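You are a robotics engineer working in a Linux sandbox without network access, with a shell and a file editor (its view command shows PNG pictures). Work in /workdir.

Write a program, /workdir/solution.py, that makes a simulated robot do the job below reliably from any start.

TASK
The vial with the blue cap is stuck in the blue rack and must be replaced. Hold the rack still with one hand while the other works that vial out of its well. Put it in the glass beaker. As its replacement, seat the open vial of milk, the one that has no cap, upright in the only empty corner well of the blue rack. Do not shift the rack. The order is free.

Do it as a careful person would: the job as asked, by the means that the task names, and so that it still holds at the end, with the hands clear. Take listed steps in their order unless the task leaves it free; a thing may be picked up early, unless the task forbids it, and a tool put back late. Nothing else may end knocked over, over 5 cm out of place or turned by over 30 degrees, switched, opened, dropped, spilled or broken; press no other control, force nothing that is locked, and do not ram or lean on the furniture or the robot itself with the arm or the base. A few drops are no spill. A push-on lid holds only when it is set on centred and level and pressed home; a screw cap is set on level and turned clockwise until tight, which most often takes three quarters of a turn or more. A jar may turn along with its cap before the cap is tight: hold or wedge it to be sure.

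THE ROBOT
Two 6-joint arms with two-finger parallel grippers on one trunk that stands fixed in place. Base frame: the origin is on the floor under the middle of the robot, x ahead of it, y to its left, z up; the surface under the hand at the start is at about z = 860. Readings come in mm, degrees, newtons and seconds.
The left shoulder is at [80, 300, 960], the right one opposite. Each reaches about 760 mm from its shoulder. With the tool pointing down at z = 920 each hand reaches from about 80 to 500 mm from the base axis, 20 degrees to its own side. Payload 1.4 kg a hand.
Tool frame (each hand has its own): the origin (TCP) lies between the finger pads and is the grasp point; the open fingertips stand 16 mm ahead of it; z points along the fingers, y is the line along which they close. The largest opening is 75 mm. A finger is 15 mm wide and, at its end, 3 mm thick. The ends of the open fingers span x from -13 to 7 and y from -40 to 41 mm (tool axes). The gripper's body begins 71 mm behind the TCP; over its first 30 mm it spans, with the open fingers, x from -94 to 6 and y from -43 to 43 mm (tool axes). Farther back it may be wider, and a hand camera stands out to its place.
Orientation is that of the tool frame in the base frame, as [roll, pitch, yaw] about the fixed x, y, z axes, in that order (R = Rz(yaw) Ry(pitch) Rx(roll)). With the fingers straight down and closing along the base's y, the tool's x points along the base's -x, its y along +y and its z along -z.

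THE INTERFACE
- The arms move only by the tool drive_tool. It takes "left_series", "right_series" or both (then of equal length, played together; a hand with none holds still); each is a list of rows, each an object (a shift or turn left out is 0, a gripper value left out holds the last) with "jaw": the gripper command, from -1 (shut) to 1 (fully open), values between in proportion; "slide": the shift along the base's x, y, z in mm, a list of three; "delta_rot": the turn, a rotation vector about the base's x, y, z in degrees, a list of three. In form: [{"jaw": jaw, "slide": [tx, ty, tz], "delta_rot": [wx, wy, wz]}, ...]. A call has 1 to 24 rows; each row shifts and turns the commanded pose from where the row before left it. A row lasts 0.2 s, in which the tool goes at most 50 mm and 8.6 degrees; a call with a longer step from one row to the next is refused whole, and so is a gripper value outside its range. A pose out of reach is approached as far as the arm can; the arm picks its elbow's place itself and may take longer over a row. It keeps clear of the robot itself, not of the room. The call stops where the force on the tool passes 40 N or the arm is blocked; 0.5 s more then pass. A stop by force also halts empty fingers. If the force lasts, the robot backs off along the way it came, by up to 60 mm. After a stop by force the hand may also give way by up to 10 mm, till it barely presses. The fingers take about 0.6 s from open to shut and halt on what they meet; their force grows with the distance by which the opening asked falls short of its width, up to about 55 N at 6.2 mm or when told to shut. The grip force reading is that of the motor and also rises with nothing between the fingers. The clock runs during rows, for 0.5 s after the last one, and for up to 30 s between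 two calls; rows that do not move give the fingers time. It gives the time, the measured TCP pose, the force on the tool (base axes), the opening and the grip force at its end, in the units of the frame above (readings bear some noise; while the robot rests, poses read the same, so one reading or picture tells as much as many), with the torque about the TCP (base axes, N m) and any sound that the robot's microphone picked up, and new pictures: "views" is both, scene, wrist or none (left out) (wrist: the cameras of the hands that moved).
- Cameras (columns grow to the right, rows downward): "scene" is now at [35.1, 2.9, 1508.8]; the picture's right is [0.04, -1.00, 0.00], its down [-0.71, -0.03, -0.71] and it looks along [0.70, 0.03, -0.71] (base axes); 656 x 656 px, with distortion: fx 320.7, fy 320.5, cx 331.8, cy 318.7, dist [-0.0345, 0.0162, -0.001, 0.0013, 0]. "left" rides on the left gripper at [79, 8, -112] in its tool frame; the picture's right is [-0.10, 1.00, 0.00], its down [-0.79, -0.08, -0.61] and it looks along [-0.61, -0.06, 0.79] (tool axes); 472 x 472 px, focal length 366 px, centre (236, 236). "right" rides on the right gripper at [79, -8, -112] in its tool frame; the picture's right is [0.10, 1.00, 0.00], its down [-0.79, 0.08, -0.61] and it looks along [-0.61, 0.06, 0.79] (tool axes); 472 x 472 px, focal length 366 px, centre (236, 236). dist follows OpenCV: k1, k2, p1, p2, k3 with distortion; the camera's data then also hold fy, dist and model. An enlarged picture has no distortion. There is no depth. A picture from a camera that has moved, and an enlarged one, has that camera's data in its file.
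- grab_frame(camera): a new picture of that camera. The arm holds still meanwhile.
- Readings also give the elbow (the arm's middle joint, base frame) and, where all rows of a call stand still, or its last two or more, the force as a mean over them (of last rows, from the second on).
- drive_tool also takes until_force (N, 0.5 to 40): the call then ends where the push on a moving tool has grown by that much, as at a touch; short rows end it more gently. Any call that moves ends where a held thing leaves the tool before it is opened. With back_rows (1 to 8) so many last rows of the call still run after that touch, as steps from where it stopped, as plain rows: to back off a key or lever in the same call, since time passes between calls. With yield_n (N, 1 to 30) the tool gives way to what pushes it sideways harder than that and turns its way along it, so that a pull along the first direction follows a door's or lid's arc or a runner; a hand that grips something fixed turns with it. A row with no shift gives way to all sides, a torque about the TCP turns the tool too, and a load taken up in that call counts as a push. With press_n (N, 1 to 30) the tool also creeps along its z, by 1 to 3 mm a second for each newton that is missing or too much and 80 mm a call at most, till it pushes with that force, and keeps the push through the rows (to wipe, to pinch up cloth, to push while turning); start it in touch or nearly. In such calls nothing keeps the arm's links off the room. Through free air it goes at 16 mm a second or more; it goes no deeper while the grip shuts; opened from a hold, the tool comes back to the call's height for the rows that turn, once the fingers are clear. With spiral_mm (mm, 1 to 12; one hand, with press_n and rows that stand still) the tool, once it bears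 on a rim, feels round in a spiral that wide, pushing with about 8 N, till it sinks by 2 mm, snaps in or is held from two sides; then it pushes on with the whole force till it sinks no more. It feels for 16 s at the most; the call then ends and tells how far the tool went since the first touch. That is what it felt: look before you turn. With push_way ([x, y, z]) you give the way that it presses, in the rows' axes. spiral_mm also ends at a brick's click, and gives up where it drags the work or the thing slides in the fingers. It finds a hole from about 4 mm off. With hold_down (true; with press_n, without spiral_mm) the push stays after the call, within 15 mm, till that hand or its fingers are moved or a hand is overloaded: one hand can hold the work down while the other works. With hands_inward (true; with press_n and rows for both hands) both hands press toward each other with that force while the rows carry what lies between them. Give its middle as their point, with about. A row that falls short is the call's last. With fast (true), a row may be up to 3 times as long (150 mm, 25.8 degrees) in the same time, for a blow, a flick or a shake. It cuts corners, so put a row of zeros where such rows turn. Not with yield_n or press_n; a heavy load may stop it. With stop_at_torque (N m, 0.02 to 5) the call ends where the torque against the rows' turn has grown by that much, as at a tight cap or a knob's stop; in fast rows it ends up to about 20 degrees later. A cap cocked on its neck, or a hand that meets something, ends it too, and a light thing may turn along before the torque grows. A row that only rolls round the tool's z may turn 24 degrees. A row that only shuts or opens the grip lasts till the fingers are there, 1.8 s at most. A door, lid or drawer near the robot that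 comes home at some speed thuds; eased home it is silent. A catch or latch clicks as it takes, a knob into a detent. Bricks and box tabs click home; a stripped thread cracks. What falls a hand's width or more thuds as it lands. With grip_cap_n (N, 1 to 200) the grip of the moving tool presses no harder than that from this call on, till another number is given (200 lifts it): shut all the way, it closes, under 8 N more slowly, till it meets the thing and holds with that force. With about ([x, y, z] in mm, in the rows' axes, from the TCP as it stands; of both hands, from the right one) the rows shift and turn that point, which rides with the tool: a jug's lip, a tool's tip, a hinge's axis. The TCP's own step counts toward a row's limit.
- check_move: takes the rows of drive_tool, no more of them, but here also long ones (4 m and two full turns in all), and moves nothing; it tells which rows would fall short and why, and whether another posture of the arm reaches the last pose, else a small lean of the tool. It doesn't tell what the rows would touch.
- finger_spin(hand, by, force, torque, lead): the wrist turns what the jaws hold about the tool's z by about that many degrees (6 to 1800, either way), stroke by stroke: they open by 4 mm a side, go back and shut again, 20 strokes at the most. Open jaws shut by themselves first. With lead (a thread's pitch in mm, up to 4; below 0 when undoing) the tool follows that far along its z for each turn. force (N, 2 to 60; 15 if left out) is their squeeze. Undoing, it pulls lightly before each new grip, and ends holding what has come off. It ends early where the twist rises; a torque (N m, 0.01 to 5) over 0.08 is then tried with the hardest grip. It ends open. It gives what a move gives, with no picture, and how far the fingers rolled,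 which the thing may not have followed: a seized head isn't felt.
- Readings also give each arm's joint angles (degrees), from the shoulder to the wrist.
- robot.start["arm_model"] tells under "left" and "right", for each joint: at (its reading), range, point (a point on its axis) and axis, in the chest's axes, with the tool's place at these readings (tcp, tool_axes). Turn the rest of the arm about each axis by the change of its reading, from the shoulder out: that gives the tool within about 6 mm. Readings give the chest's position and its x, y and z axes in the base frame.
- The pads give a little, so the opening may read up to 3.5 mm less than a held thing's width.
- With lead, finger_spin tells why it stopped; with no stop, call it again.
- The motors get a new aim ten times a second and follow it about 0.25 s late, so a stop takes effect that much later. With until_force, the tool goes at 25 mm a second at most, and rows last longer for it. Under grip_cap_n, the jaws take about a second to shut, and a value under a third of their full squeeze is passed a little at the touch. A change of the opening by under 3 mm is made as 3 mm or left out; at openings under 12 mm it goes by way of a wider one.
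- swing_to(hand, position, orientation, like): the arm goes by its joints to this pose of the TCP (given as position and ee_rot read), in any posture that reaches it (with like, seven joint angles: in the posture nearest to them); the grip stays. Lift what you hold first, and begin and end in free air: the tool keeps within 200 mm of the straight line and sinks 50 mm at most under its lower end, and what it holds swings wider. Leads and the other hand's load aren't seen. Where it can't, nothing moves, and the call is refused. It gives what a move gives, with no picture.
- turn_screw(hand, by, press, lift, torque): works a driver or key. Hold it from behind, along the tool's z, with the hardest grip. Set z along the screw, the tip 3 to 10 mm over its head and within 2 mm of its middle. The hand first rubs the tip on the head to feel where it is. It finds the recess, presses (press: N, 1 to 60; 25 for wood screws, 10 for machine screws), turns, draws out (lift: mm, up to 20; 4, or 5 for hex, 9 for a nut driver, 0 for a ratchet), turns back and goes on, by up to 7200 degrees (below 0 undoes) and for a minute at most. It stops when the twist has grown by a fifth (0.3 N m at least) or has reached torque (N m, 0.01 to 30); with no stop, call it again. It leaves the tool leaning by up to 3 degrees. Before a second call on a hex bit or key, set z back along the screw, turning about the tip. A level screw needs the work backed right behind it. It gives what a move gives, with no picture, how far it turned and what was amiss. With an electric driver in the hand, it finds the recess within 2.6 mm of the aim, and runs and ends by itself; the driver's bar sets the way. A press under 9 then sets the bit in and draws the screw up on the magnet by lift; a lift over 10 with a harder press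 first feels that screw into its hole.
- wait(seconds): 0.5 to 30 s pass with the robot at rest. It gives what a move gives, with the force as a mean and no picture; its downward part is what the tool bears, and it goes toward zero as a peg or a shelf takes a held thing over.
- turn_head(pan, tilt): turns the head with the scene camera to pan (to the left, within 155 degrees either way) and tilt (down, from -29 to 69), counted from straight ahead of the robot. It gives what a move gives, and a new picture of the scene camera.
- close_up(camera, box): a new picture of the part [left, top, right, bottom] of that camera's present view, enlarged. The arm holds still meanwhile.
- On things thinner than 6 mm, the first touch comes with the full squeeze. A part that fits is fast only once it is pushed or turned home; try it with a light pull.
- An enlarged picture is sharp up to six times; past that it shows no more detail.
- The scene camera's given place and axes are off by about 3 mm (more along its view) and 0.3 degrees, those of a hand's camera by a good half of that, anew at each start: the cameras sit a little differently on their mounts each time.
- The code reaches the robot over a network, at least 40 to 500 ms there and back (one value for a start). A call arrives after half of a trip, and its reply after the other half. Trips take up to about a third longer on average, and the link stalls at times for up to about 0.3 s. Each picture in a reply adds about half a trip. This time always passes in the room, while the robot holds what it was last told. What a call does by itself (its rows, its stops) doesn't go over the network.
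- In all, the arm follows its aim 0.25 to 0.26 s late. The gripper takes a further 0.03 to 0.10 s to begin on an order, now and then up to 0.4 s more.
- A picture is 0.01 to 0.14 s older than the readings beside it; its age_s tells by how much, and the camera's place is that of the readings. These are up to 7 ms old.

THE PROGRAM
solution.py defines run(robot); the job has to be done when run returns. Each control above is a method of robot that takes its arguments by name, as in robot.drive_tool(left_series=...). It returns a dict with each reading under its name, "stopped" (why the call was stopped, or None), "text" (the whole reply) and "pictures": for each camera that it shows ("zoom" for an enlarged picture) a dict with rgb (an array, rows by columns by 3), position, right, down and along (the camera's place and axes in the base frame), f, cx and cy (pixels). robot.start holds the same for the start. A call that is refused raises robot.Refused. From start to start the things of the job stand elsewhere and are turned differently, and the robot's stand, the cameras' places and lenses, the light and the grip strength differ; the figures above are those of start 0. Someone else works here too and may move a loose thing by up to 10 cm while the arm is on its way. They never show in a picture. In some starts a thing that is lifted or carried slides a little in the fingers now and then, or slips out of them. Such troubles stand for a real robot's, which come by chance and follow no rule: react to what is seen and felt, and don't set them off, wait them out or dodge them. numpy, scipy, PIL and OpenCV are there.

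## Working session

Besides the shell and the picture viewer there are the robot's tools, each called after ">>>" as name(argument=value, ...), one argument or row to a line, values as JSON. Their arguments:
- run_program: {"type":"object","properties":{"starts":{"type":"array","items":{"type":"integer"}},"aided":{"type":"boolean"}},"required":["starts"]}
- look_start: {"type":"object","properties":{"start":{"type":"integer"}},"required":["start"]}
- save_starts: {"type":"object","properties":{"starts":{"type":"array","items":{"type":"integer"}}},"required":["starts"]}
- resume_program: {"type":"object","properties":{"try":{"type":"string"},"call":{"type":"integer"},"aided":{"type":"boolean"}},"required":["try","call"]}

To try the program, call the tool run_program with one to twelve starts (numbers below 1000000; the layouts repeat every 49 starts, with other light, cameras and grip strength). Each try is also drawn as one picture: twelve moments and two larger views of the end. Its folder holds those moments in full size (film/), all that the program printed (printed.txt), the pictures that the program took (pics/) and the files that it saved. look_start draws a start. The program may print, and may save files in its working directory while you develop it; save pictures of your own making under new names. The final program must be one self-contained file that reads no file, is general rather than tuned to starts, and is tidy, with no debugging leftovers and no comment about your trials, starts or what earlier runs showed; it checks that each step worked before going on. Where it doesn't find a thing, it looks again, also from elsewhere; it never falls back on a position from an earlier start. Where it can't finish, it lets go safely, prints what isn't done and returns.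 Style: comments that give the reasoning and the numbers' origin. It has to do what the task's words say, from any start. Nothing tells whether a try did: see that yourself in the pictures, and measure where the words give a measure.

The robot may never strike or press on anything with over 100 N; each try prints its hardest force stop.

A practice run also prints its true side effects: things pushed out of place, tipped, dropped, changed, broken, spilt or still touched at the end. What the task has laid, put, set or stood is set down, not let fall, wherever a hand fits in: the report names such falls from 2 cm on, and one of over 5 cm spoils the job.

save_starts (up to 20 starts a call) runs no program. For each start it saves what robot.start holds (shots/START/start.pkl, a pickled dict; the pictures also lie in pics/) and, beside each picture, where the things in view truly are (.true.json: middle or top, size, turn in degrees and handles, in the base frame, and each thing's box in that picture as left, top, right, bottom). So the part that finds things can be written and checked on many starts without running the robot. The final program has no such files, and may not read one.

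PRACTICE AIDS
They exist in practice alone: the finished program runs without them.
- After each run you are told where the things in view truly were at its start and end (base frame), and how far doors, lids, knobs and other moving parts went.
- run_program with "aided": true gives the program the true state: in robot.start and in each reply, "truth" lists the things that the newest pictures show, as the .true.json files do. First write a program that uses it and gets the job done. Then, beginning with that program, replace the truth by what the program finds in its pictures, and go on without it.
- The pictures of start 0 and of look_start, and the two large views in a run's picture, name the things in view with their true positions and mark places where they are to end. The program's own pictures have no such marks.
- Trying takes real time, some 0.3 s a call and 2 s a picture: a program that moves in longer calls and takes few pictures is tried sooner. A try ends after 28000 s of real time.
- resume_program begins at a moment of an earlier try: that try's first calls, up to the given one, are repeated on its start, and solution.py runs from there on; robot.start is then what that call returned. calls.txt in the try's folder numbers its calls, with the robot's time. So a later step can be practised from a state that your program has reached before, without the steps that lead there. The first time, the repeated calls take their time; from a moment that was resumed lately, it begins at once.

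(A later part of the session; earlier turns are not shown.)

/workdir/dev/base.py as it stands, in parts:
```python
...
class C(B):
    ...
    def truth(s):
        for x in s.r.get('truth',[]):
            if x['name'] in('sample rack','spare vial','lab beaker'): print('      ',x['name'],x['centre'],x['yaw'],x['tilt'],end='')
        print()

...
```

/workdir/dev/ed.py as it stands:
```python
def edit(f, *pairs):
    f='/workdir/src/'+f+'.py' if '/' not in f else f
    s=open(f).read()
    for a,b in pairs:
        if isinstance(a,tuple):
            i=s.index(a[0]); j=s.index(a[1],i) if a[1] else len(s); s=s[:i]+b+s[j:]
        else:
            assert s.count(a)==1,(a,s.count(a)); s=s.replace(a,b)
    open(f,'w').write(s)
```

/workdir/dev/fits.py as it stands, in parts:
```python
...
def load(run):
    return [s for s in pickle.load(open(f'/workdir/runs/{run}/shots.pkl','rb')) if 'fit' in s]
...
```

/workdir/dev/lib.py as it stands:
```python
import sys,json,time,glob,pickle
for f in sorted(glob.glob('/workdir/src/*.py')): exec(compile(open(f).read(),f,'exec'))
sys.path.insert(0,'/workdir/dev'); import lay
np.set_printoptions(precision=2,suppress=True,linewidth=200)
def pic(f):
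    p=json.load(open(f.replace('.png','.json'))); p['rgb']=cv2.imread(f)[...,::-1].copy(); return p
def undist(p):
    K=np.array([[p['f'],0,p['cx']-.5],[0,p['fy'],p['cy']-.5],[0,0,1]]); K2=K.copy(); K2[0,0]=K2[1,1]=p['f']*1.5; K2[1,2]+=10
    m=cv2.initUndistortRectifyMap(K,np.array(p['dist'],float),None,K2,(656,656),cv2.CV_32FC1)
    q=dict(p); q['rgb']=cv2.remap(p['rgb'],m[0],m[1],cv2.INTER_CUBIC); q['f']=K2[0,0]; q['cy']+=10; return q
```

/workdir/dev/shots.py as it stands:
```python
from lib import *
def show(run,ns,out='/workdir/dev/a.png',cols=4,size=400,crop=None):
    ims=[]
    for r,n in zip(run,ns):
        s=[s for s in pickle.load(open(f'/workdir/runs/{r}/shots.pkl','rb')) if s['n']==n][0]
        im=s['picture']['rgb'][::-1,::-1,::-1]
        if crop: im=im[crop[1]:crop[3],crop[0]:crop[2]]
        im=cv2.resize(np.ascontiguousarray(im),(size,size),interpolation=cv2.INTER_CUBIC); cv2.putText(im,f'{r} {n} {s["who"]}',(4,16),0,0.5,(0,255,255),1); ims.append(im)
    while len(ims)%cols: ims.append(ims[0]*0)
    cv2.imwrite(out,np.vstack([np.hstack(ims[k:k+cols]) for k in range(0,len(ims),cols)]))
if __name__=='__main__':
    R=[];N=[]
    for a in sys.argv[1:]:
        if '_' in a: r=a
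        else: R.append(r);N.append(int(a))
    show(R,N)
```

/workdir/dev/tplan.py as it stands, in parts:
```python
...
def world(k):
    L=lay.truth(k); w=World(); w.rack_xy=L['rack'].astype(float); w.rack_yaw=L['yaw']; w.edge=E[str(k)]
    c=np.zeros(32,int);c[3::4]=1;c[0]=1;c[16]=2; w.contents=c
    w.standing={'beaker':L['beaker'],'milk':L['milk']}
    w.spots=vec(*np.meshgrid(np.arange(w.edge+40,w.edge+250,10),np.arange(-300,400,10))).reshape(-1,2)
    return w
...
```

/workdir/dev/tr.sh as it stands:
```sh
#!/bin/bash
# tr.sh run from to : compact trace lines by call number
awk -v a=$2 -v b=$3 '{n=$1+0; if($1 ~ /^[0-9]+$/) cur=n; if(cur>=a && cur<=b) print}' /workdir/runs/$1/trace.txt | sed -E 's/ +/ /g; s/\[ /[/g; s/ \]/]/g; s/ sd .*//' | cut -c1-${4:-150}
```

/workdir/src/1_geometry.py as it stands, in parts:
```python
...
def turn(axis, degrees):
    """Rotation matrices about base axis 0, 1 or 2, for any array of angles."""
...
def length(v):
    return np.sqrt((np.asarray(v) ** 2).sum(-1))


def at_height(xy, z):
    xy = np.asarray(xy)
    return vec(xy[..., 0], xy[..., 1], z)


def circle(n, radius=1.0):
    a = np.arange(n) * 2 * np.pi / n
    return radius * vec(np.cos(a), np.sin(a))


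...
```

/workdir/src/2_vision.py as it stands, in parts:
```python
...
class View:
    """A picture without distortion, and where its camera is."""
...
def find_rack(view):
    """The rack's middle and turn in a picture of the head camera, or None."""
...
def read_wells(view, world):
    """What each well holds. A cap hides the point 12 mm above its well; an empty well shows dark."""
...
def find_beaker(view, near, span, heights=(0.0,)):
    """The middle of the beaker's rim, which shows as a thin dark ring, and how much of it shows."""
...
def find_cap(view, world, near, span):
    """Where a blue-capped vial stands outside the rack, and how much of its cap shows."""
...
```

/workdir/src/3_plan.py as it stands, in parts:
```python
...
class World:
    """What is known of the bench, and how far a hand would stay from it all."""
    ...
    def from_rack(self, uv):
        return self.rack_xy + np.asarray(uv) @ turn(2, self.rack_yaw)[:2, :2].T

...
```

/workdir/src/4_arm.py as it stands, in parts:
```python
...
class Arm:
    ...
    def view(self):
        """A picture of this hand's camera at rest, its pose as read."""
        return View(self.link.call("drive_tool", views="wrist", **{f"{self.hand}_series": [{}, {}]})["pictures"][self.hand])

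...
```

View /workdir/dev/a.png

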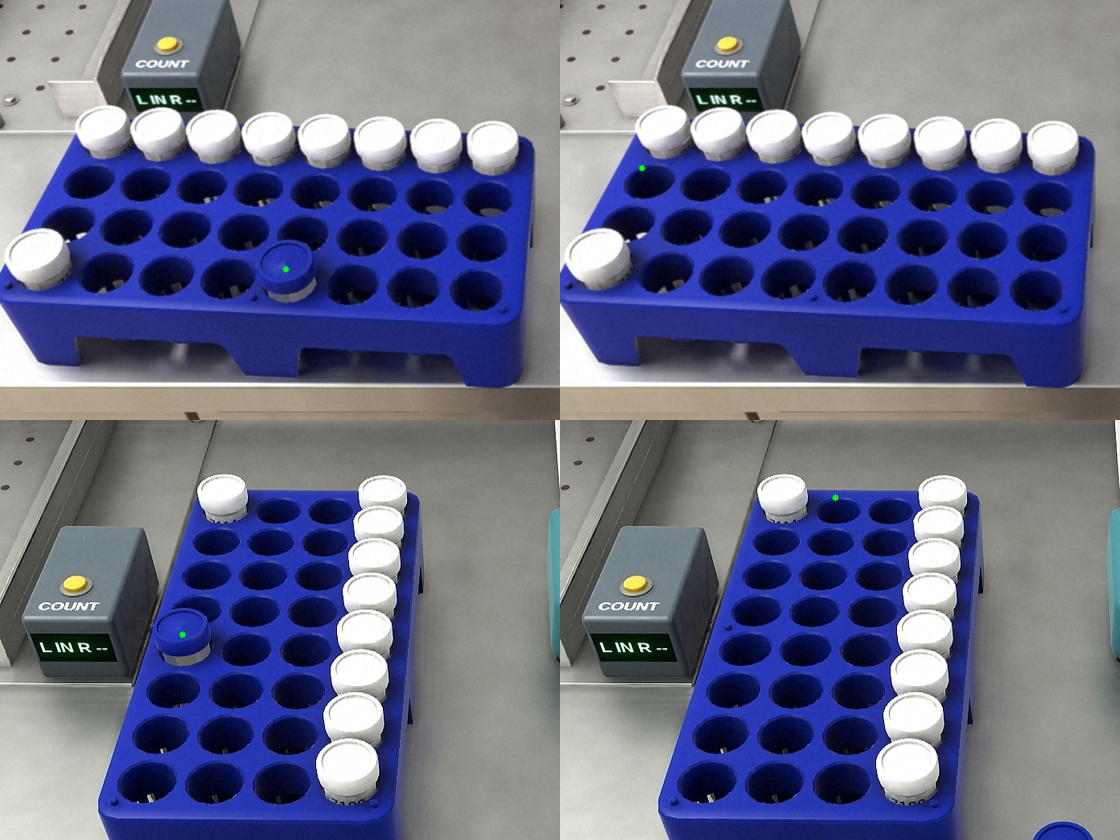

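```bash
cd /workdir/dev; python3 - <<'EOF'
from ed import edit
edit('2_vision',(('def read_wells','    contents = np.where'),'''def read_wells(view, world):
    """What each well holds. The far half of its mouth shows dark, unless its own cap hides it."""
    middles = world.from_rack(WELLS)
    away = (middles - view.position[:2]) / length(middles - view.position[:2])[:, None]
    points = at_height((middles + 11 * away)[:, None] + np.vstack([circle(8, 2.5), circle(12, 5.0)]), RACK_TOP)
'''),("    if glow.max() > 0.6:","    DEBUG['glow'] = glow\n    if glow.max() > 0.5:"),
('''    box = np.array([at_height(world.from_rack((RACK_HALF + 3)''','''    box = np.array([at_height(world.from_rack((RACK_HALF + 4)'''),
('''    count, _, stats, middles = cv2.connectedComponentsWithStats(blue)
''','''    sliver = int(9 * view.f / length(at_height(near, BEAKER_RIM) - view.position))     # 9 mm: what may stick out of that box
    count, _, stats, middles = cv2.connectedComponentsWithStats(cv2.morphologyEx(blue, cv2.MORPH_OPEN, np.ones((sliver, sliver))))
'''))
EOF
cat > tglow.py <<'EOF'
from lib import *
exp=np.zeros(32,int);exp[3::4]=1;exp[0]=1
o=[]
for k in lay.IDS:
    L=lay.truth(k); v=View(undist(pic(f'/workdir/shots/{k}/pics/000_scene.png'))); w=World(); f=find_rack(v)
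    if f is None: print(k,'none'); continue
    w.rack_xy,y=f; w.rack_yaw=L['yaw']+(y-L['yaw']+90)%180-90
    c=read_wells(v,w); g=DEBUG['glow']; c[16]=0 if c[16]==2 else 9
    o.append((k,g[16],np.delete(g,16).max(),int((c!=exp).sum()),find_cap(v,w,np.array([600,0]),600)[1]))
o=np.array(o); print('low cap',o[np.argsort(o[:,1])[:4]],'\nhigh false',o[np.argsort(-o[:,2])[:4]],'\nwrong',o[o[:,3]>0],'\ncap',o[:,4].max())
for run in sorted(glob.glob('/workdir/runs/018*')):
    for s in pickle.load(open(f'{run}/shots.pkl','rb')):
        if s['who']=='head locate_rack' and s['rack'][2] is not None:
            v=View(s['picture']); w=World(); w.rack_xy,w.rack_yaw,w.contents=s['rack']; c=read_wells(v,w); print('B' if BLUE in w.contents else '-',np.sort(DEBUG['glow'])[-2:],int(((c==1)!=(w.contents==1)).sum()),end='|')
    print()
EOF
python3 tglow.py | cut -c1-230
```

```text
1 none
low cap [[30.   -0.31  1.27 12.    1.38]
 [39.   -0.31  1.25  7.    0.8 ]
 [ 2.    1.1   0.33  0.    0.  ]
 [ 7.    1.17  0.2   1.    0.  ]] 
high false [[30.   -0.31  1.27 12.    1.38]
 [39.   -0.31  1.25  7.    0.8 ]
 [ 6.    1.8   0.59  0.    0.  ]
 [47.    1.76  0.49  0.    0.  ]] 
wrong [[ 4.    1.22  0.28  8.    0.  ]
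 [ 7.    1.17  0.2   1.    0.  ]
 [11.    1.26  0.2   1.    0.  ]
 [16.    1.43  0.13  2.    0.  ]
 [22.    1.76  0.47  4.    0.  ]
 [24.    1.28  0.24  2.    0.  ]
 [26.    1.37  0.19  1.    0.  ]
 [30.   -0.31  1.27 12.    1.38]
 [36.    1.29  0.19  2.    0.  ]
 [38.    1.25  0.31  2.    0.  ]
 [39.   -0.31  1.25  7.    0.8 ]
 [48.    1.57  0.47  4.    0.  ]] 
cap 1.3763033771746906
B [0.18 1.05] 0|B [0.21 1.05] 0|B [0.2  1.05] 0|- [0.1  0.22] 0|- [0.08 0.16] 0|- [0.1 0.2] 0|- [0.1  0.21] 0|- [0.1  0.19] 0|- [0.19 0.23] 1|
B [0.28 1.33] 0|B [0.27 1.33] 0|B [0.28 1.33] 0|B [0.23 1.35] 0|B [0.22 1.36] 0|B [0.27 1.35] 0|B [0.24 1.35] 0|B [0.25 1.36] 0|B [0.26 1.36] 0|B [0.25 1.35] 0|B [0.25 1.35] 0|B [0.23 1.36] 0|B [0.25 1.36] 0|B [0.26 1.35] 0|B [0.1
B [0.15 1.04] 0|- [0.11 0.15] 0|- [0.12 0.16] 1|
B [0.14 1.33] 0|- [0.12 0.13] 0|- [0.11 0.12] 0|- [0.13 0.13] 0|- [0.12 0.16] 0|- [0.12 0.13] 0|- [0.11 0.11] 0|- [0.12 0.13] 0|- [0.1  0.15] 0|- [0.1  0.12] 1|
B [0.19 0.98] 0|- [0.15 0.22] 0|- [0.15 0.2 ] 0|- [0.17 0.22] 1|
B [0.24 1.01] 0|- [0.19 0.23] 0|- [0.2  0.24] 0|- [0.25 0.28] 0|
```

```bash
cd /workdir/dev; python3 - <<'EOF'
from ed import edit
edit('2_vision',("    DEBUG['glow'] = glow\n    if glow.max() > 0.5:","    if glow.max() > 0.65:       # a cap is as bright as the rack's face (1), an empty well stays under 0.3"))
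EOF
```

```text
(no output)
```

>>> run_program(
  starts=[1,5,10,21],
  aided=true,
)

```text
start 1: the program ran to its end; ended at 348 s after 175 calls; force stops 0; side effects: none; picture: runs/019_start1/film.png
truly, at the start (base frame, mm): sample rack middle [534.0, 210.0, 903.0], turned 108.0 degrees; lab beaker middle [594.0, -60.0, 907.0], turned -82.0 degrees; spare vial middle [518.0, -238.0, 898.0], turned 128.0 degrees; sample vial middle [447.0, 254.0, 923.0], turned -162.0 degrees; vial cap middle [447.0, 254.0, 958.0], turned -162.0 degrees; sample vial middle [461.0, 210.0, 923.0], turned -162.0 degrees; vial cap middle [461.0, 210.0, 958.0], turned -162.0 degrees; sample vial middle [476.0, 167.0, 923.0], turned -162.0 degrees; vial cap middle [476.0, 167.0, 958.0], turned -162.0 degrees; sample vial middle [490.0, 123.0, 923.0], turned -162.0 degrees; vial cap middle [490.0, 123.0, 958.0], turned -162.0 degrees; sample vial middle [504.0, 79.0, 923.0], turned -162.0 degrees; vial cap middle [504.0, 79.0, 958.0], turned -162.0 degrees; vial cap middle [592.0, 253.0, 958.0], turned -162.0 degrees; sample vial middle [519.0, 36.0, 923.0], turned -162.0 degrees; vial cap middle [519.0, 36.0, 958.0], turned -162.0 degrees
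truly, at the end (base frame, mm): sample rack middle [534.0, 210.0, 903.0], turned 108.0 degrees; lab beaker middle [594.0, -63.0, 907.0], turned -81.0 degrees; spare vial middle [550.0, 383.0, 923.0], turned 164.0 degrees; vial cap middle [418.0, 341.0, 958.0], turned -162.0 degrees; sample vial middle [418.0, 341.0, 923.0], turned -162.0 degrees; vial cap middle [433.0, 298.0, 958.0], turned -162.0 degrees; sample vial middle [433.0, 298.0, 923.0], turned -162.0 degrees; vial cap middle [447.0, 254.0, 958.0], turned -162.0 degrees; sample vial middle [447.0, 254.0, 923.0], turned -162.0 degrees; vial cap middle [461.0, 210.0, 958.0], turned -162.0 degrees; sample vial middle [461.0, 210.0, 923.0], turned -162.0 degrees; vial cap middle [476.0, 167.0, 958.0], turned -162.0 degrees; sample vial middle [476.0, 167.0, 923.0], turned -162.0 degrees; right bay front latch middle [692.0, 525.0, 984.0], turned to 90.0 degrees (shut 0.0, open 90.0); vial cap middle [490.0, 123.0, 958.0], turned -162.0 degrees; sample vial middle [490.0, 123.0, 923.0], turned -162.0 degrees
truly, parts that move: right bench drawer slides from 0 (shut) to 360 (open) mm: 0 at the start, 0 to 0 on the way, 0 at the end; mixer switch turns from 0 (shut) to 60 (open) degrees: 0 at the start, 0 to 0 on the way, 0 at the end; right bay front latch turns from 0 (shut) to 90 (open) degrees: 90 at the start, 90 to 90 on the way, 90 at the end; count button slides from 0 (shut) to 3 (open) mm: -0 at the start, -0 to -0 on the way, -0 at the end; mixer cup slides from 0 (shut) to 4 (open) mm: -0 at the start, -0 to -0 on the way, -0 at the end
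10> plan_routes L t44 a5 b80 s+0/+0 f0 c10 > R t50 a6 b79 s+0/+0 f14 c31
10> plan_hold c35 [-138.    0.] t56.0
74> plan_routes R t50 a6 b79 s+0/+0 f14 c31
117> plan_routes L t65 a7 b70 s+0/-20 f14 c46
Done: both vials are seen in their places.

start 5: the program ran to its end; ended at 346 s after 165 calls; force stops 0; side effects: none; picture: runs/019_start5/film.png
truly, at the start (base frame, mm): sample rack middle [711.0, 167.0, 903.0], turned 180.0 degrees; lab beaker middle [571.0, -247.0, 907.0], turned -126.0 degrees; spare vial middle [507.0, -89.0, 898.0], turned 70.0 degrees; tray 5 rack front left well top [550.0, 237.0, 885.0], turned 180.0 degrees; sample vial middle [550.0, 99.0, 923.0], turned -90.0 degrees; vial cap middle [550.0, 99.0, 958.0], turned -90.0 degrees; vial cap middle [596.0, 99.0, 958.0], turned -90.0 degrees; vial cap middle [688.0, 236.0, 958.0], turned -90.0 degrees; vial cap middle [642.0, 98.0, 958.0], turned -90.0 degrees; right bench drawer middle [602.0, -63.0, 718.0], slid to 0.0 (shut 0.0, open 360.0); vial cap middle [688.0, 98.0, 958.0], turned -90.0 degrees; mixer switch middle [748.0, -140.0, 896.0], turned to 0.0 degrees (shut 0.0, open 60.0); count button middle [778.0, 345.0, 932.0], slid to -0.0 (shut 0.0, open 3.0); vial cap middle [734.0, 98.0, 958.0], turned -90.0 degrees; right bay front latch middle [742.0, 525.0, 984.0], turned to 90.0 degrees (shut 0.0, open 90.0); vortex mixer plug middle [828.0, -368.0, 935.0], turned 180.0 degrees
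truly, at the end (base frame, mm): sample rack middle [711.0, 167.0, 903.0], turned 180.0 degrees; lab beaker middle [571.0, -247.0, 907.0], turned -126.0 degrees; spare vial middle [552.0, 237.0, 923.0], turned 106.0 degrees; tray 5 rack front left well top [550.0, 237.0, 885.0], turned 180.0 degrees; vial cap middle [567.0, -248.0, 937.0], turned -148.0 degrees
truly, parts that move: right bench drawer slides from 0 (shut) to 360 (open) mm: 0 at the start, 0 to 0 on the way, 0 at the end; mixer switch turns from 0 (shut) to 60 (open) degrees: 0 at the start, 0 to 0 on the way, 0 at the end; count button slides from 0 (shut) to 3 (open) mm: -0 at the start, -0 to -0 on the way, -0 at the end; right bay front latch turns from 0 (shut) to 90 (open) degrees: 90 at the start, 90 to 90 on the way, 90 at the end; mixer cup slides from 0 (shut) to 4 (open) mm: -0 at the start, -0 to -0 on the way, -0 at the end
10> plan_routes L t52 a6 b79 s+0/+0 f0 c25 > R t46 a5 b80 s+0/+0 f14 c21
10> plan_hold c43 [138.   0.] t65.0
71> plan_routes R t46 a5 b80 s+0/+0 f14 c21
114> plan_routes L t54 a6 b68 s+0/+0 f14 c20
Done: both vials are seen in their places.

start 10: the program ran to its end; ended at 889 s after 458 calls; force stops 0; side effects: beaker broken; picture: runs/019_start10/film.png
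truly, at the start (base frame, mm): sample rack middle [542.0, 160.0, 903.0], turned 180.0 degrees; lab beaker middle [527.0, -261.0, 907.0], turned -175.0 degrees; spare vial middle [548.0, -54.0, 898.0], turned -30.0 degrees; vial cap middle [519.0, 229.0, 958.0], turned -90.0 degrees; sample vial middle [381.0, 91.0, 923.0], turned -90.0 degrees; vial cap middle [381.0, 91.0, 958.0], turned -90.0 degrees; vial cap middle [427.0, 91.0, 958.0], turned -90.0 degrees; vial cap middle [473.0, 91.0, 958.0], turned -90.0 degrees; middle bench drawer middle [552.0, 650.0, 718.0], slid to 0.0 (shut 0.0, open 360.0); right bay front latch middle [692.0, 525.0, 984.0], turned to 90.0 degrees (shut 0.0, open 90.0); vial cap middle [519.0, 91.0, 958.0], turned -90.0 degrees; count button middle [728.0, 345.0, 932.0], slid to -0.0 (shut 0.0, open 3.0); sample vial middle [703.0, 229.0, 923.0], turned -90.0 degrees; vial cap middle [565.0, 91.0, 958.0], turned -90.0 degrees; vial cap middle [703.0, 229.0, 958.0], turned -90.0 degrees; right bench drawer middle [552.0, -63.0, 718.0], slid to 0.0 (shut 0.0, open 360.0)
truly, at the end (base frame, mm): sample rack middle [542.0, 160.0, 903.0], turned 180.0 degrees; lab beaker middle [-563.0, 5623.0, -59981.0], turned 144.0 degrees; spare vial middle [383.0, 228.0, 923.0], turned -16.0 degrees; right bay front latch middle [692.0, 525.0, 984.0], turned to 90.0 degrees (shut 0.0, open 90.0); vial cap middle [381.0, 91.0, 958.0], turned -90.0 degrees; vial cap middle [427.0, 91.0, 958.0], turned -90.0 degrees; sample vial middle [381.0, 91.0, 923.0], turned -90.0 degrees; sample vial middle [427.0, 91.0, 923.0], turned -90.0 degrees; vial cap middle [473.0, 91.0, 958.0], turned -90.0 degrees; sample vial middle [473.0, 91.0, 923.0],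 turned -90.0 degrees
truly, parts that move: middle bench drawer slides from 0 (shut) to 360 (open) mm: 0 at the start, 0 to 0 on the way, 0 at the end; right bay front latch turns from 0 (shut) to 90 (open) degrees: 90 at the start, 90 to 90 on the way, 90 at the end; count button slides from 0 (shut) to 3 (open) mm: -0 at the start, -0 to -0 on the way, -0 at the end; right bench drawer slides from 0 (shut) to 360 (open) mm: 0 at the start, 0 to 0 on the way, 0 at the end; mixer switch turns from 0 (shut) to 60 (open) degrees: 0 at the start, 0 to 0 on the way, 0 at the end; mixer cup slides from 0 (shut) to 4 (open) mm: -0 at the start, -0 to -0 on the way, -0 at the end
10> plan_routes L t48 a5 b79 s+0/+0 f0 c9 > R t36 a4 b81 s+0/+0 f14 c19
10> plan_hold c67 [0. 0.] t65.0
75> plan_routes R t36 a4 b81 s+0/+0 f14 c19
!! 116 beaker moved [-6.  0.  7.]
!! 117 beaker moved [-17.  -1.  45.]
!! 118 beaker moved [-197. -211.   71.]
!! 134 beaker moved [  -868.   6097. -61012.]
!! 134 heard: crash, thud, thud, thud
Setback: the blue-capped vial was not found.
Setback: the beaker was not found.
Setback: the blue-capped vial was not found.
Setback: the blue-capped vial was not found.
Setback: the beaker was not found.
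Setback: the blue-capped vial was not found.
374> plan_routes L t48 a5 b72 s+10/+0 f14 c27
Not done: the blue-capped vial is not in the beaker.

start 21: the program ran to its end; ended at 201 s after 117 calls; force stops 0; side effects: none; picture: runs/019_start21/film.png
truly, at the start (base frame, mm): sample rack middle [528.0, 158.0, 903.0], turned -104.0 degrees; lab beaker middle [570.0, -124.0, 907.0], turned 11.0 degrees; spare vial middle [515.0, -307.0, 898.0], turned 23.0 degrees; sample vial middle [500.0, 331.0, 923.0], turned -14.0 degrees; vial cap middle [500.0, 331.0, 958.0], turned -14.0 degrees; vial cap middle [455.0, 152.0, 958.0], turned -14.0 degrees; right bench drawer middle [552.0, -113.0, 718.0], slid to 0.0 (shut 0.0, open 360.0); mixer switch middle [698.0, -190.0, 896.0], turned to 0.0 degrees (shut 0.0, open 60.0); sample vial middle [612.0, 208.0, 923.0], turned -14.0 degrees; sample vial middle [623.0, 253.0, 923.0], turned -14.0 degrees; sample vial middle [556.0, -15.0, 923.0], turned -14.0 degrees; sample vial middle [601.0, 163.0, 923.0], turned -14.0 degrees; vial cap middle [612.0, 208.0, 958.0], turned -14.0 degrees; vial cap middle [623.0, 253.0, 958.0], turned -14.0 degrees; sample vial middle [634.0, 297.0, 923.0], turned -14.0 degrees; vial cap middle [556.0, -15.0, 958.0], turned -14.0 degrees
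truly, at the end (base frame, mm): sample rack middle [528.0, 158.0, 903.0], turned -104.0 degrees; lab beaker middle [571.0, -126.0, 907.0], turned 12.0 degrees; spare vial middle [424.0, 20.0, 923.0], turned 64.0 degrees; vial cap middle [500.0, 331.0, 958.0], turned -14.0 degrees; sample vial middle [500.0, 331.0, 923.0], turned -14.0 degrees; vial cap middle [634.0, 297.0, 958.0], turned -14.0 degrees; right bay front latch middle [692.0, 475.0, 984.0], turned to 90.0 degrees (shut 0.0, open 90.0); vial cap middle [623.0, 253.0, 958.0], turned -14.0 degrees; sample vial middle [634.0, 297.0, 923.0], turned -14.0 degrees; sample vial middle [623.0, 253.0, 923.0], turned -14.0 degrees; vial cap middle [612.0, 208.0, 958.0], turned -14.0 degrees; sample vial middle [612.0, 208.0, 923.0], turned -14.0 degrees
truly, parts that move: right bench drawer slides from 0 (shut) to 360 (open) mm: 0 at the start, 0 to 0 on the way, 0 at the end; mixer switch turns from 0 (shut) to 60 (open) degrees: 0 at the start, 0 to 0 on the way, 0 at the end; right bay front latch turns from 0 (shut) to 90 (open) degrees: 90 at the start, 90 to 90 on the way, 90 at the end; mixer cup slides from 0 (shut) to 4 (open) mm: -0 at the start, -0 to -0 on the way, -0 at the end
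10> plan_routes R t48 a5 b79 s+0/+0 f14 c41
10> plan_hold c26 [-138.   -0.] t42.0
10> plan_hold c23 [92. 46.] t20.0
!! 66 beaker moved [ 1. -2.  0.]
73> plan_routes R t40 a5 b69 s+0/+0 f14 c13
Done: both vials are seen in their places.
```

```bash
cd /workdir; dev/tr.sh 019_start10 92 119 150; cd dev; python3 shots.py 019_start10 $(grep -E "view (put_in|face)" ../runs/019_start10/trace.txt | awk '$1>90 && $1<120{print $1}')
```

```text
 92 fit blue [440.4 -86.6 988.7] moved [-1.1 0.2 1.2] lean [-0. -0.9] 0.44 ERR [-0. -1.6 -2.3] tilt 1
 93 181.1 R face [442.9 -261.1 1076.9] b[433.6 -261.2 1000.1] lag [1.2 1.6 -1.2] [0.3 -0.3 0.7] F [1 1 -1] gap 39.1 53
 94 view face TRUE vial[440.9 -254.8 1003.] t10 beaker[529.9 -257.8] vial[550.9 -50.8 860.] t0
 94 learn right 0 err [-2.4 -2.1 -7.4 -0.2 2.6 -1.8] change [0. 0. 0. 0. 0. 0.]
 find_beaker [527.8 -266.5 950.4] 0.82
 95 185.1 R put_in_be [520.6 -265.3 1061.7] b[526.1 -265.9 984.4] lag [-1.9 0.5 3.4] [0.1 -0.1 0.1] F [-5 1 -1] gap 39.1 53
 96 fit blue [525.8 -265.6 984.4] moved [-0.3 0.3 -0.] lean [-0.4 -0.1] 0.45 ERR [-0.9 -6.9 -3.6] tilt 1
 97 188.3 R put_in_be [524.5 -265.5 1041.4] b[529.2 -265.8 964.2] lag [0.7 0.9 1.4] [0.1 -0.1 0.2] F [2 0 2] gap 39.1 53
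 98 190.2 R put_in_be [523.9 -266.3 1033.] b[527.9 -266.7 955.7] lag [1.2 0.5 -2.1] [0.1 0.5 0.] F [4 0 2] gap 39.1 53
 99 191.8 R lower [523.4 -265.8 1022.3] b[527.2 -266.2 945.] lag [1.4 0.8 -3.8] [0. 0.9 0.1] F [8 0 4] gap 39.1 53
100 193.3 R lower [524.6 -265.9 1013.] b[528.9 -266.3 935.7] lag [3. 0.8 -4.] [0.1 0.9 0.1] F [3 1 2] gap 39.1 52
101 194.9 R lower [523.1 -266.5 1003.6] b[527.3 -266.9 926.3] lag [2.5 0.3 -4.5] [0.1 1.1 0.] F [5 0 2] gap 39.1 53
102 196.2 R lower [522.9 -265.7 995.4] b[528. -266.1 918.2] lag [2.4 0.8 -5.7] [0.1 0.7 0.] F [6 1 2] gap 39.1 53
103 view put_in_be TRUE vial[529.9 -259.8 921.] t1 beaker[529.9 -257.8] vial[550.9 -50.8 860.] t0
 find_beaker [524.8 -265.4 952.5] 0.71
104 fit blue [528. -266.3 918.] moved [0.2 -0.2 -0.] lean [-0.1 -0.3] 0.39 ERR [-2.4 -6.6 -3.] tilt 1
105 200.5 R lower [520.9 -266.3 986.2] b[526.2 -266.8 908.9] lag [2.4 -0.5 -5.] [0.2 0.6 -0.] F [4 1 2] gap 39.1 53
106 202.3 R lower [519.8 -265.4 978.2] b[524.9 -266.3 900.9] lag [2.1 -0.7 -3.] [0.2 0.7 -0.] F [4 0 2] gap 39.1 53
107 204.0 R lower [519.2 -265.3 967.5] b[524.2 -266.2 890.2] lag [1.7 -1.1 -3.8] [0.2 0.7 -0.] F [0 0 0] gap 39.1 53
108 205.3 R lower [519.7 -264.6 966.8] b[525. -265.6 889.5] lag [1.8 -0.9 -1.8] [0.2 0.5 0.] F [3 0 2] gap 39.1 54
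109 206.6 R lower [519.6 -264.7 962.2] b[525.2 -265.6 885.] lag [1.7 -1.1 -1.4] [0.2 0.1 0.] F [4 0 1] gap 39.1 53
110 207.9 R lower [519.7 -264.4 959.7] b[525.3 -265.3 882.5] lag [1.7 -0.9 1.] [0.2 -0.1 0.1] F [0 0 1] gap 39.1 53
111 209.3 R lower [519.1 -264.3 956.3] b[524.7 -265.1 879.1] lag [1.1 -0.7 2.6] [0.3 -0.4 0.2] F [-2 0 0] gap 39.1 53
112 210.6 R lower [520.2 -264.4 953.4] b[526. -265.3 876.2] lag [1.8 -0.7 4.7] [0.3 -0.8 0.2] F [0 -1 2] gap 39.1 53
113 211.9 R lower [519.4 -264.4 949.9] b[524.5 -265.5 872.6] lag [1.3 -0.7 3.6] [0.1 -0.6 0.2] F [-1 -1 1] gap 39.1 53
114 view put_in_be TRUE vial[527.9 -259.8 876.] t1 beaker[529.9 -257.8] vial[550.9 -50.8 860.] t0
115 214.5 R let_go [519.3 -264.8 949.8] lag [1.2 -1.1 3.5] [0.2 -0.5 0.2] F [-3 0 1] gap 45.4 0
!! 116 beaker moved [-6. 0. 7.]
116 216.2 R back_off [514.8 -264.7 957.3] lag [-3.3 -1. -7.2] [0. 1.1 0.2] F [-5 -1 -3] gap 45.5 0
!! 117 beaker moved [-17. -1. 45.]
117 218.3 R back_off [500.3 -265.1 1002.6] lag [-2. -0.5 -14.7] [-0.1 2.1 0.2] F [-2 -1 -4] gap 45.5 0
!! 118 beaker moved [-197. -211. 71.]
118 222.2 R park [301.8 -481.1 1075.4] lag [2.4 -0.6 -4.7] [0.3 0.8 0.3] F [3 -1 0] gap 45.5 0
119 head TRUE vial[306.9 -470.8 988.] t7 beaker[309.9 -470.8] vial[550.9 -50.8 860.] t0
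```

View /workdir/dev/a.png

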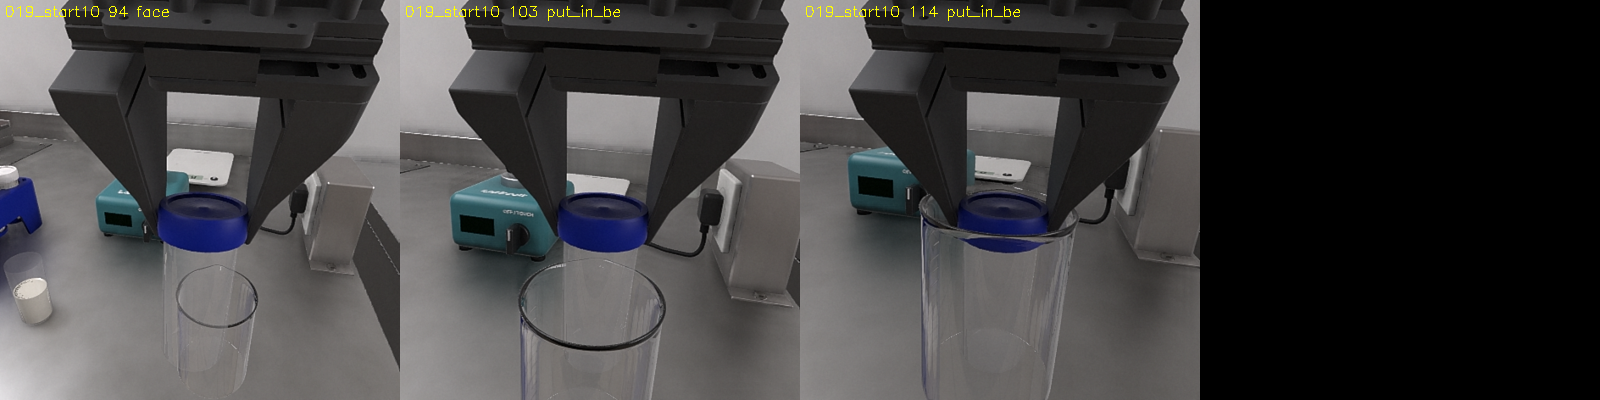

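```bash
cd /workdir; dev/tr.sh 019_start10 119 460 | grep -E "find_" | awk '{print $1,$NF, $2,$3}' | sort -k1,1 -k2,2nr | awk '{c[$1]++; if(c[$1]<=6) print}'; for r in 1 5 21; do echo $r; grep -E "find_(beaker|cap|milk)" runs/019_start$r/trace.txt | awk '{printf "%s:%s ", substr($1,6,1),$NF}'; echo;  grep -E "view (put_in|seat)" runs/019_start$r/trace.txt | sed -E 's/ +/ /g'; grep let_go runs/019_start$r/trace.txt | grep -v let_go_ | awk '{print $1,$(NF-1)}' | xargs; done; dev/tr.sh 019_start21 84 113 140
```

```text
find_beaker 0.33 [712.7 -288.2
find_beaker 0.32 [711.3 -284.9
find_beaker 0.32 [712.3 -288.3
find_beaker 0.32 [712.6 -288.6
find_beaker 0.31 [711.3 -284.5
find_beaker 0.31 [712.7 -288.9
find_cap 0.59 [495.5 -6.9]
find_cap 0.41 [500.8 -5.3]
find_cap 0.36 [504.1 -4.2]
find_cap 0.27 [483.3 10.]
find_cap 0.22 [481.2 10.4]
find_cap 0.19 [486.2 11.4]
find_milk 1.00 [550.1 -52.7]
find_milk 1.00 [550.2 -52.7]
find_milk 1.00 [550.2 -52.7]
find_milk 1.00 [550.2 -52.8]
find_milk 1.00 [550.2 -52.9]
find_milk 1.00 [550.3 -52.9]
1
b:0.54 m:1.00 b:0.60 c:0.98 m:1.00 b:0.55 b:0.47 b:0.59 c:0.79 m:1.00 b:0.62 c:0.80 
 99 view put_in_be TRUE vial[597.4 -62.7 925. ] t1 beaker[599.4 -57.7] vial[ 523.4 -235.7 860. ] t0
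109 view put_in_be TRUE vial[599.4 -61.7 878. ] t1 beaker[599.4 -57.7] vial[ 523.4 -235.7 860. ] t0
142 view seat TRUE beaker[599.4 -60.7] vial[555.4 387.3 961. ] t1
149 view seat TRUE beaker[599.4 -60.7] vial[553.4 386.3 944. ] t1
168 view seat TRUE beaker[599.4 -60.7] vial[555.4 385.3 899. ] t0
67 59.9 110 45.7 169 41.0
5
b:0.85 m:1.00 b:0.86 c:0.96 m:1.00 b:0.71 b:0.58 b:0.85 c:0.81 m:1.00 b:0.85 c:0.80 
 97 view put_in_be TRUE vial[ 572.7 -255.1 918. ] t1 beaker[ 575.7 -251.1] vial[511.7 -93.1 860. ] t0
106 view put_in_be TRUE vial[ 570.7 -253.1 881. ] t2 beaker[ 575.7 -251.1] vial[511.7 -93.1 860. ] t0
138 view seat TRUE beaker[ 575.7 -251.1] vial[555.7 231.9 961. ] t1
142 view seat TRUE beaker[ 575.7 -251.1] vial[556.7 231.9 948. ] t0
158 view seat TRUE beaker[ 575.7 -251.1] vial[555.7 232.9 900. ] t3
64 60.2 107 46.4 159 41.0
21
b:0.58 m:1.00 b:0.45 b:0.48 b:0.54 c:0.76 m:1.00 b:0.53 c:0.77 
 55 view put_in_be TRUE vial[ 570.9 -122.7 925. ] t1 beaker[ 572.9 -120.7] vial[ 517.9 -303.7 860. ] t0
 65 view put_in_be TRUE vial[ 570.9 -122.7 880. ] t1 beaker[ 572.9 -120.7] vial[ 517.9 -303.7 860. ] t0
 92 view seat TRUE beaker[ 573.9 -122.7] vial[424.9 22.3 959. ] t0
 97 view seat TRUE beaker[ 573.9 -122.7] vial[425.9 23.3 950. ] t0
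110 view seat TRUE beaker[ 573.9 -122.7] vial[426.9 23.3 898. ] t1
66 46.4 111 41.0
 84 149.9 R raise_to [508.8 -309.3 1056.9] b[515.6 -309.1 986.] lag [-2.3 0.1 -1.3] [0.1 -0.1 0.2] F [-6 1 -4] gap 32.1 28
 85 fit milk [515.8 -310.1 986.1] moved [0.2 -1. 0.1] lean [-0.7 -0.7] 0.43 ERR [-5.6 -4.8 1.1] tilt 2
 86 156.6 R calibrate [403.1 3.6 1103.8] b[412.5 10.5 1033.6] lag [-0.4 -2.6 -3.3] [-0.4 0.5 -0.] F [3 3 3] gap 32.1 28
 87 view calibrate TRUE beaker[573.9 -122.7] vial[411.9 8.3 1031.] t5
 87 learn right 288 err [6.7 -2.2 -15.8 -4. 2.3 0.8] change [-0.2 -0.9 -1.2 -0.1 0. 0.1]
 88 fit milk [412.5 10. 1032.3] moved [0.6 -0.3 0.2] lean [-4.3 -0.8] 0.45 ERR [-1.3 0.3 1.2] tilt 5
 89 160.7 R seat [414.3 17.5 1054.] b[420.8 20.5 983.2] lag [-3.6 -2. 2.1] [0.2 0. -0.1] F [0 -1 2] gap 32.1 28
 90 162.6 R seat [417.5 19. 1040.] b[424.1 21.8 969.2] lag [-2.8 -1.6 3.9] [0.2 0. -0.] F [1 0 2] gap 32.1 28
 91 164.4 R seat [418.2 18.8 1030.1] b[424.5 21.3 959.3] lag [-2.3 -1.8 0.6] [-0.1 0.3 -0.1] F [2 1 3] gap 32.1 29
 92 view seat TRUE beaker[573.9 -122.7] vial[424.9 22.3 959.] t0
 92 learn right 282 err [6.5 -3.2 -16.1 -3.8 2.3 1.] change [0.1 0.5 -0.7 0.1 -0.1 0.1]
 93 fit milk [423.9 21.8 958.8] moved [-0.6 0.1 0.3] lean [-0.1 0.2] 0.53 ERR [-1.2 0.3 -0.2] tilt 0
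 94 168.8 R seat [418.9 19.4 1024.5] b[424.5 21.9 954.] lag [-2.3 -1.8 2.] [-0. 0.3 0.1] F [1 1 1] gap 32.1 28
 95 170.2 R seat [418.8 20.4 1022.1] b[424.4 22.8 951.6] lag [-2.6 -1. 2.9] [-0. 0.2 0.3] F [1 1 2] gap 32.1 28
 96 171.5 R seat [418.8 20.3 1020.2] b[424.5 22.7 949.7] lag [-2.7 -0.7 2.6] [-0.1 0. 0.3] F [0 2 2] gap 32.1 28
 97 view seat TRUE beaker[573.9 -122.7] vial[425.9 23.3 950.] t0
 97 learn right 273 err [6.7 -3.2 -16.3 -3.7 2.2 1.] change [0.1 0.2 -0.2 0.1 -0.1 0.1]
 98 fit milk [424.6 22.6 949.7] moved [-0.3 -0.2 0.3] lean [-0.2 0.3] 0.54 ERR [-1.6 0.5 -0.3] tilt 0
 99 175.1 R seat [419.3 19.7 1017.7] b[424.9 21.7 947.5] lag [-2.5 -1.1 2.7] [-0.2 -0.1 0.2] F [4 4 3] gap 32.1 28
100 176.3 R lower [419.1 20.2 1012.5] b[424.5 22.3 942.3] lag [-2.6 -0.7 1.5] [-0.2 -0.1 0.2] F [0 1 3] gap 32.1 28
101 177.6 R lower [418.6 19.8 1006.5] b[423.7 21.8 936.2] lag [-3.1 -1. -0.6] [-0.3 0.2 0.2] F [1 1 1] gap 32.1 28
102 178.8 R lower [418.7 20.1 1002.3] b[423.8 22.1 932.] lag [-3.3 -0.8 -0.8] [-0.3 0.3 0.2] F [-2 -2 0] gap 32.1 28
103 180.2 R lower [419.6 20.5 1000.] b[424.9 22.7 929.8] lag [-2.7 -0.4 1.] [-0.2 0.2 0.2] F [1 1 2] gap 32.1 28
104 181.6 R lower [420.2 19.4 991.9] b[425.4 21.6 921.6] lag [-1.8 -1.1 0.8] [-0.2 0.3 0.1] F [1 2 2] gap 32.1 28
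105 183.0 R lower [418.9 19.5 982.2] b[423.9 21.5 911.9] lag [-2.5 -1.3 -1.] [-0.4 0.5 0.] F [1 2 0] gap 32.1 28
106 184.3 R lower [419.4 19.6 978.2] b[424.6 21.8 908.] lag [-2.2 -1.5 -1.] [-0.3 0.5 -0.] F [0 0 0] gap 32.1 29
107 185.5 R lower [419.2 19.8 974.1] b[424.6 22.1 903.9] lag [-2.2 -1.5 -1.1] [-0.3 0.5 -0.1] F [2 1 1] gap 32.1 28
108 186.8 R lower [418.9 20.6 972.2] b[424.4 22.9 902.] lag [-2.5 -0.8 1.] [-0.2 0.4 -0.1] F [1 2 2] gap 32.1 29
109 188.0 R lower [419.6 20.5 969.1] b[425.3 23. 898.9] lag [-2. -0.6 1.9] [0. 0.2 -0.2] F [0 1 2] gap 32.1 28
110 view seat TRUE beaker[573.9 -122.7] vial[426.9 23.3 898.] t1
111 190.4 R let_go [419.4 20.7 968.9] lag [-2.2 -0.4 1.7] [0. 0.2 -0.2] F [-1 0 0] gap 41.0 0
112 192.1 R back_off [420.2 21. 983.3] lag [-1.5 -0.2 -1.8] [0. 0.2 -0.2] F [-2 -2 -3] gap 41.0 0
113 194.1 R back_off [408.7 10.8 1029.4] lag [-0.3 -0.1 -8.5] [-0.5 0.8 -0.1] F [-2 -1 -5] gap 41.0 0
```

```bash
cd /workdir/dev; cat > tring.py <<'EOF'
import lib
from lib import *
for run in ('019_start1','019_start5','019_start21','019_start10','018_start9','018_start7','018_start20'):
    S=pickle.load(open(f'/workdir/runs/{run}/shots.pkl','rb'))
    s=[s for s in S if s['who']=='head locate' or s['who']=='head searches'][0]; v=View(s['picture']); b=[x for x in s['truth'] if x['name']=='lab beaker']
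    if not b: continue
    b=b[0]; o=[]
    for r in (34,34.5,35,35.5,36,36.5,37):
        lib.BEAKER_R=r; o.append(find_beaker(v,b['mine'][:2],10)[1])
    print(run,np.array(o),b.get('size'),b['yaw'])
    for s in S:
        if s['who']=='put_in_beaker':
            v=View(s['picture']); v.position,v.axes=s['position'],s['axes']; R=s['pose'][1]; H=turn(2,np.degrees(np.arctan2(R[1,2],R[0,2])))
            b=[x for x in s['truth'] if x['name']=='lab beaker'][0]; t=min([x for x in s['truth'] if x['name']=='spare vial'],key=lambda x:length(x['mine']-b['mine']))
            est=s['pose'][0]+R@(s['load'][1]+38*s['load'][2]); rim=b['mine']*[1,1,0]+[0,0,955]-t['mine']+est
            lib.BEAKER_R=35.; r,sc=find_beaker(v,rim[:2],10,rim[2]-955+np.arange(-6,7,2.)); print('   ',s['n'],(r-rim)@H,'%.2f'%sc,'yaw rel',round(b['yaw']-np.degrees(np.arctan2(R[1,2],R[0,2]))))
EOF
python3 tring.py
```

```text
019_start1 [0.45 0.49 0.53 0.52 0.51 0.47 0.44] [75.0, 71.0, 95.0] -82.0
019_start5 [0.71 0.81 0.85 0.83 0.75 0.6  0.44] [75.0, 71.0, 95.0] -126.0
019_start21 [0.59 0.59 0.58 0.49 0.44 0.41 0.33] [75.0, 71.0, 95.0] 11.0
019_start10 [0.79 0.86 0.83 0.7  0.61 0.51 0.38] [75.0, 71.0, 95.0] -175.0
018_start9 [0.85 0.89 0.89 0.8  0.58 0.47 0.37] [75.0, 71.0, 95.0] 162.0
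018_start7 [0.62 0.67 0.67 0.6  0.58 0.54 0.45] [75.0, 71.0, 95.0] -58.0
018_start20 [0.62 0.75 0.81 0.77 0.64 0.54 0.44] [75.0, 71.0, 95.0] -61.0
```

```bash
cd /workdir/dev; sed -i "s/if s\['who'\]=='put_in_beaker':/if s['who']=='put_in_be':/; s/^    for r in (34.*/    for r in ():/" tring.py; sed -i "s/rim=b\['mine'\]\*\[1,1,0\]/rim=(b['mine']-2*turn(2,b['yaw'])[:,0])*[1,1,0]/" tring.py; python3 tring.py | grep -v "^01"
```

```text
    99 [-6.36 -5.11  1.4 ] 0.45 yaw rel -106
    109 [ 2.73 -3.6  -2.46] 0.26 yaw rel -106
    97 [-7.7  -1.5   2.16] 0.58 yaw rel -132
    106 [ 6.6  -1.65 -2.84] 0.24 yaw rel -132
    55 [ 2.86  0.31 -2.28] 0.44 yaw rel -9
    65 [-3.24  0.41  1.6 ] 0.39 yaw rel -9
    103 [-4.94 -1.18  0.5 ] 0.71 yaw rel -179
    114 [-12.43  -0.35   3.56] 0.32 yaw rel -178
    51 [-5.61 -1.17  0.56] 0.68 yaw rel 207
    59 [-3.27 -1.64 -0.06] 0.36 yaw rel 207
    51 [ 0.94 -4.85 -1.6 ] 0.47 yaw rel -58
    58 [-6.15 -2.5  -0.56] 0.20 yaw rel -58
    51 [-3.45 -4.24  0.5 ] 0.58 yaw rel -66
    60 [-11.22  -1.29  -2.24] 0.22 yaw rel -65
```

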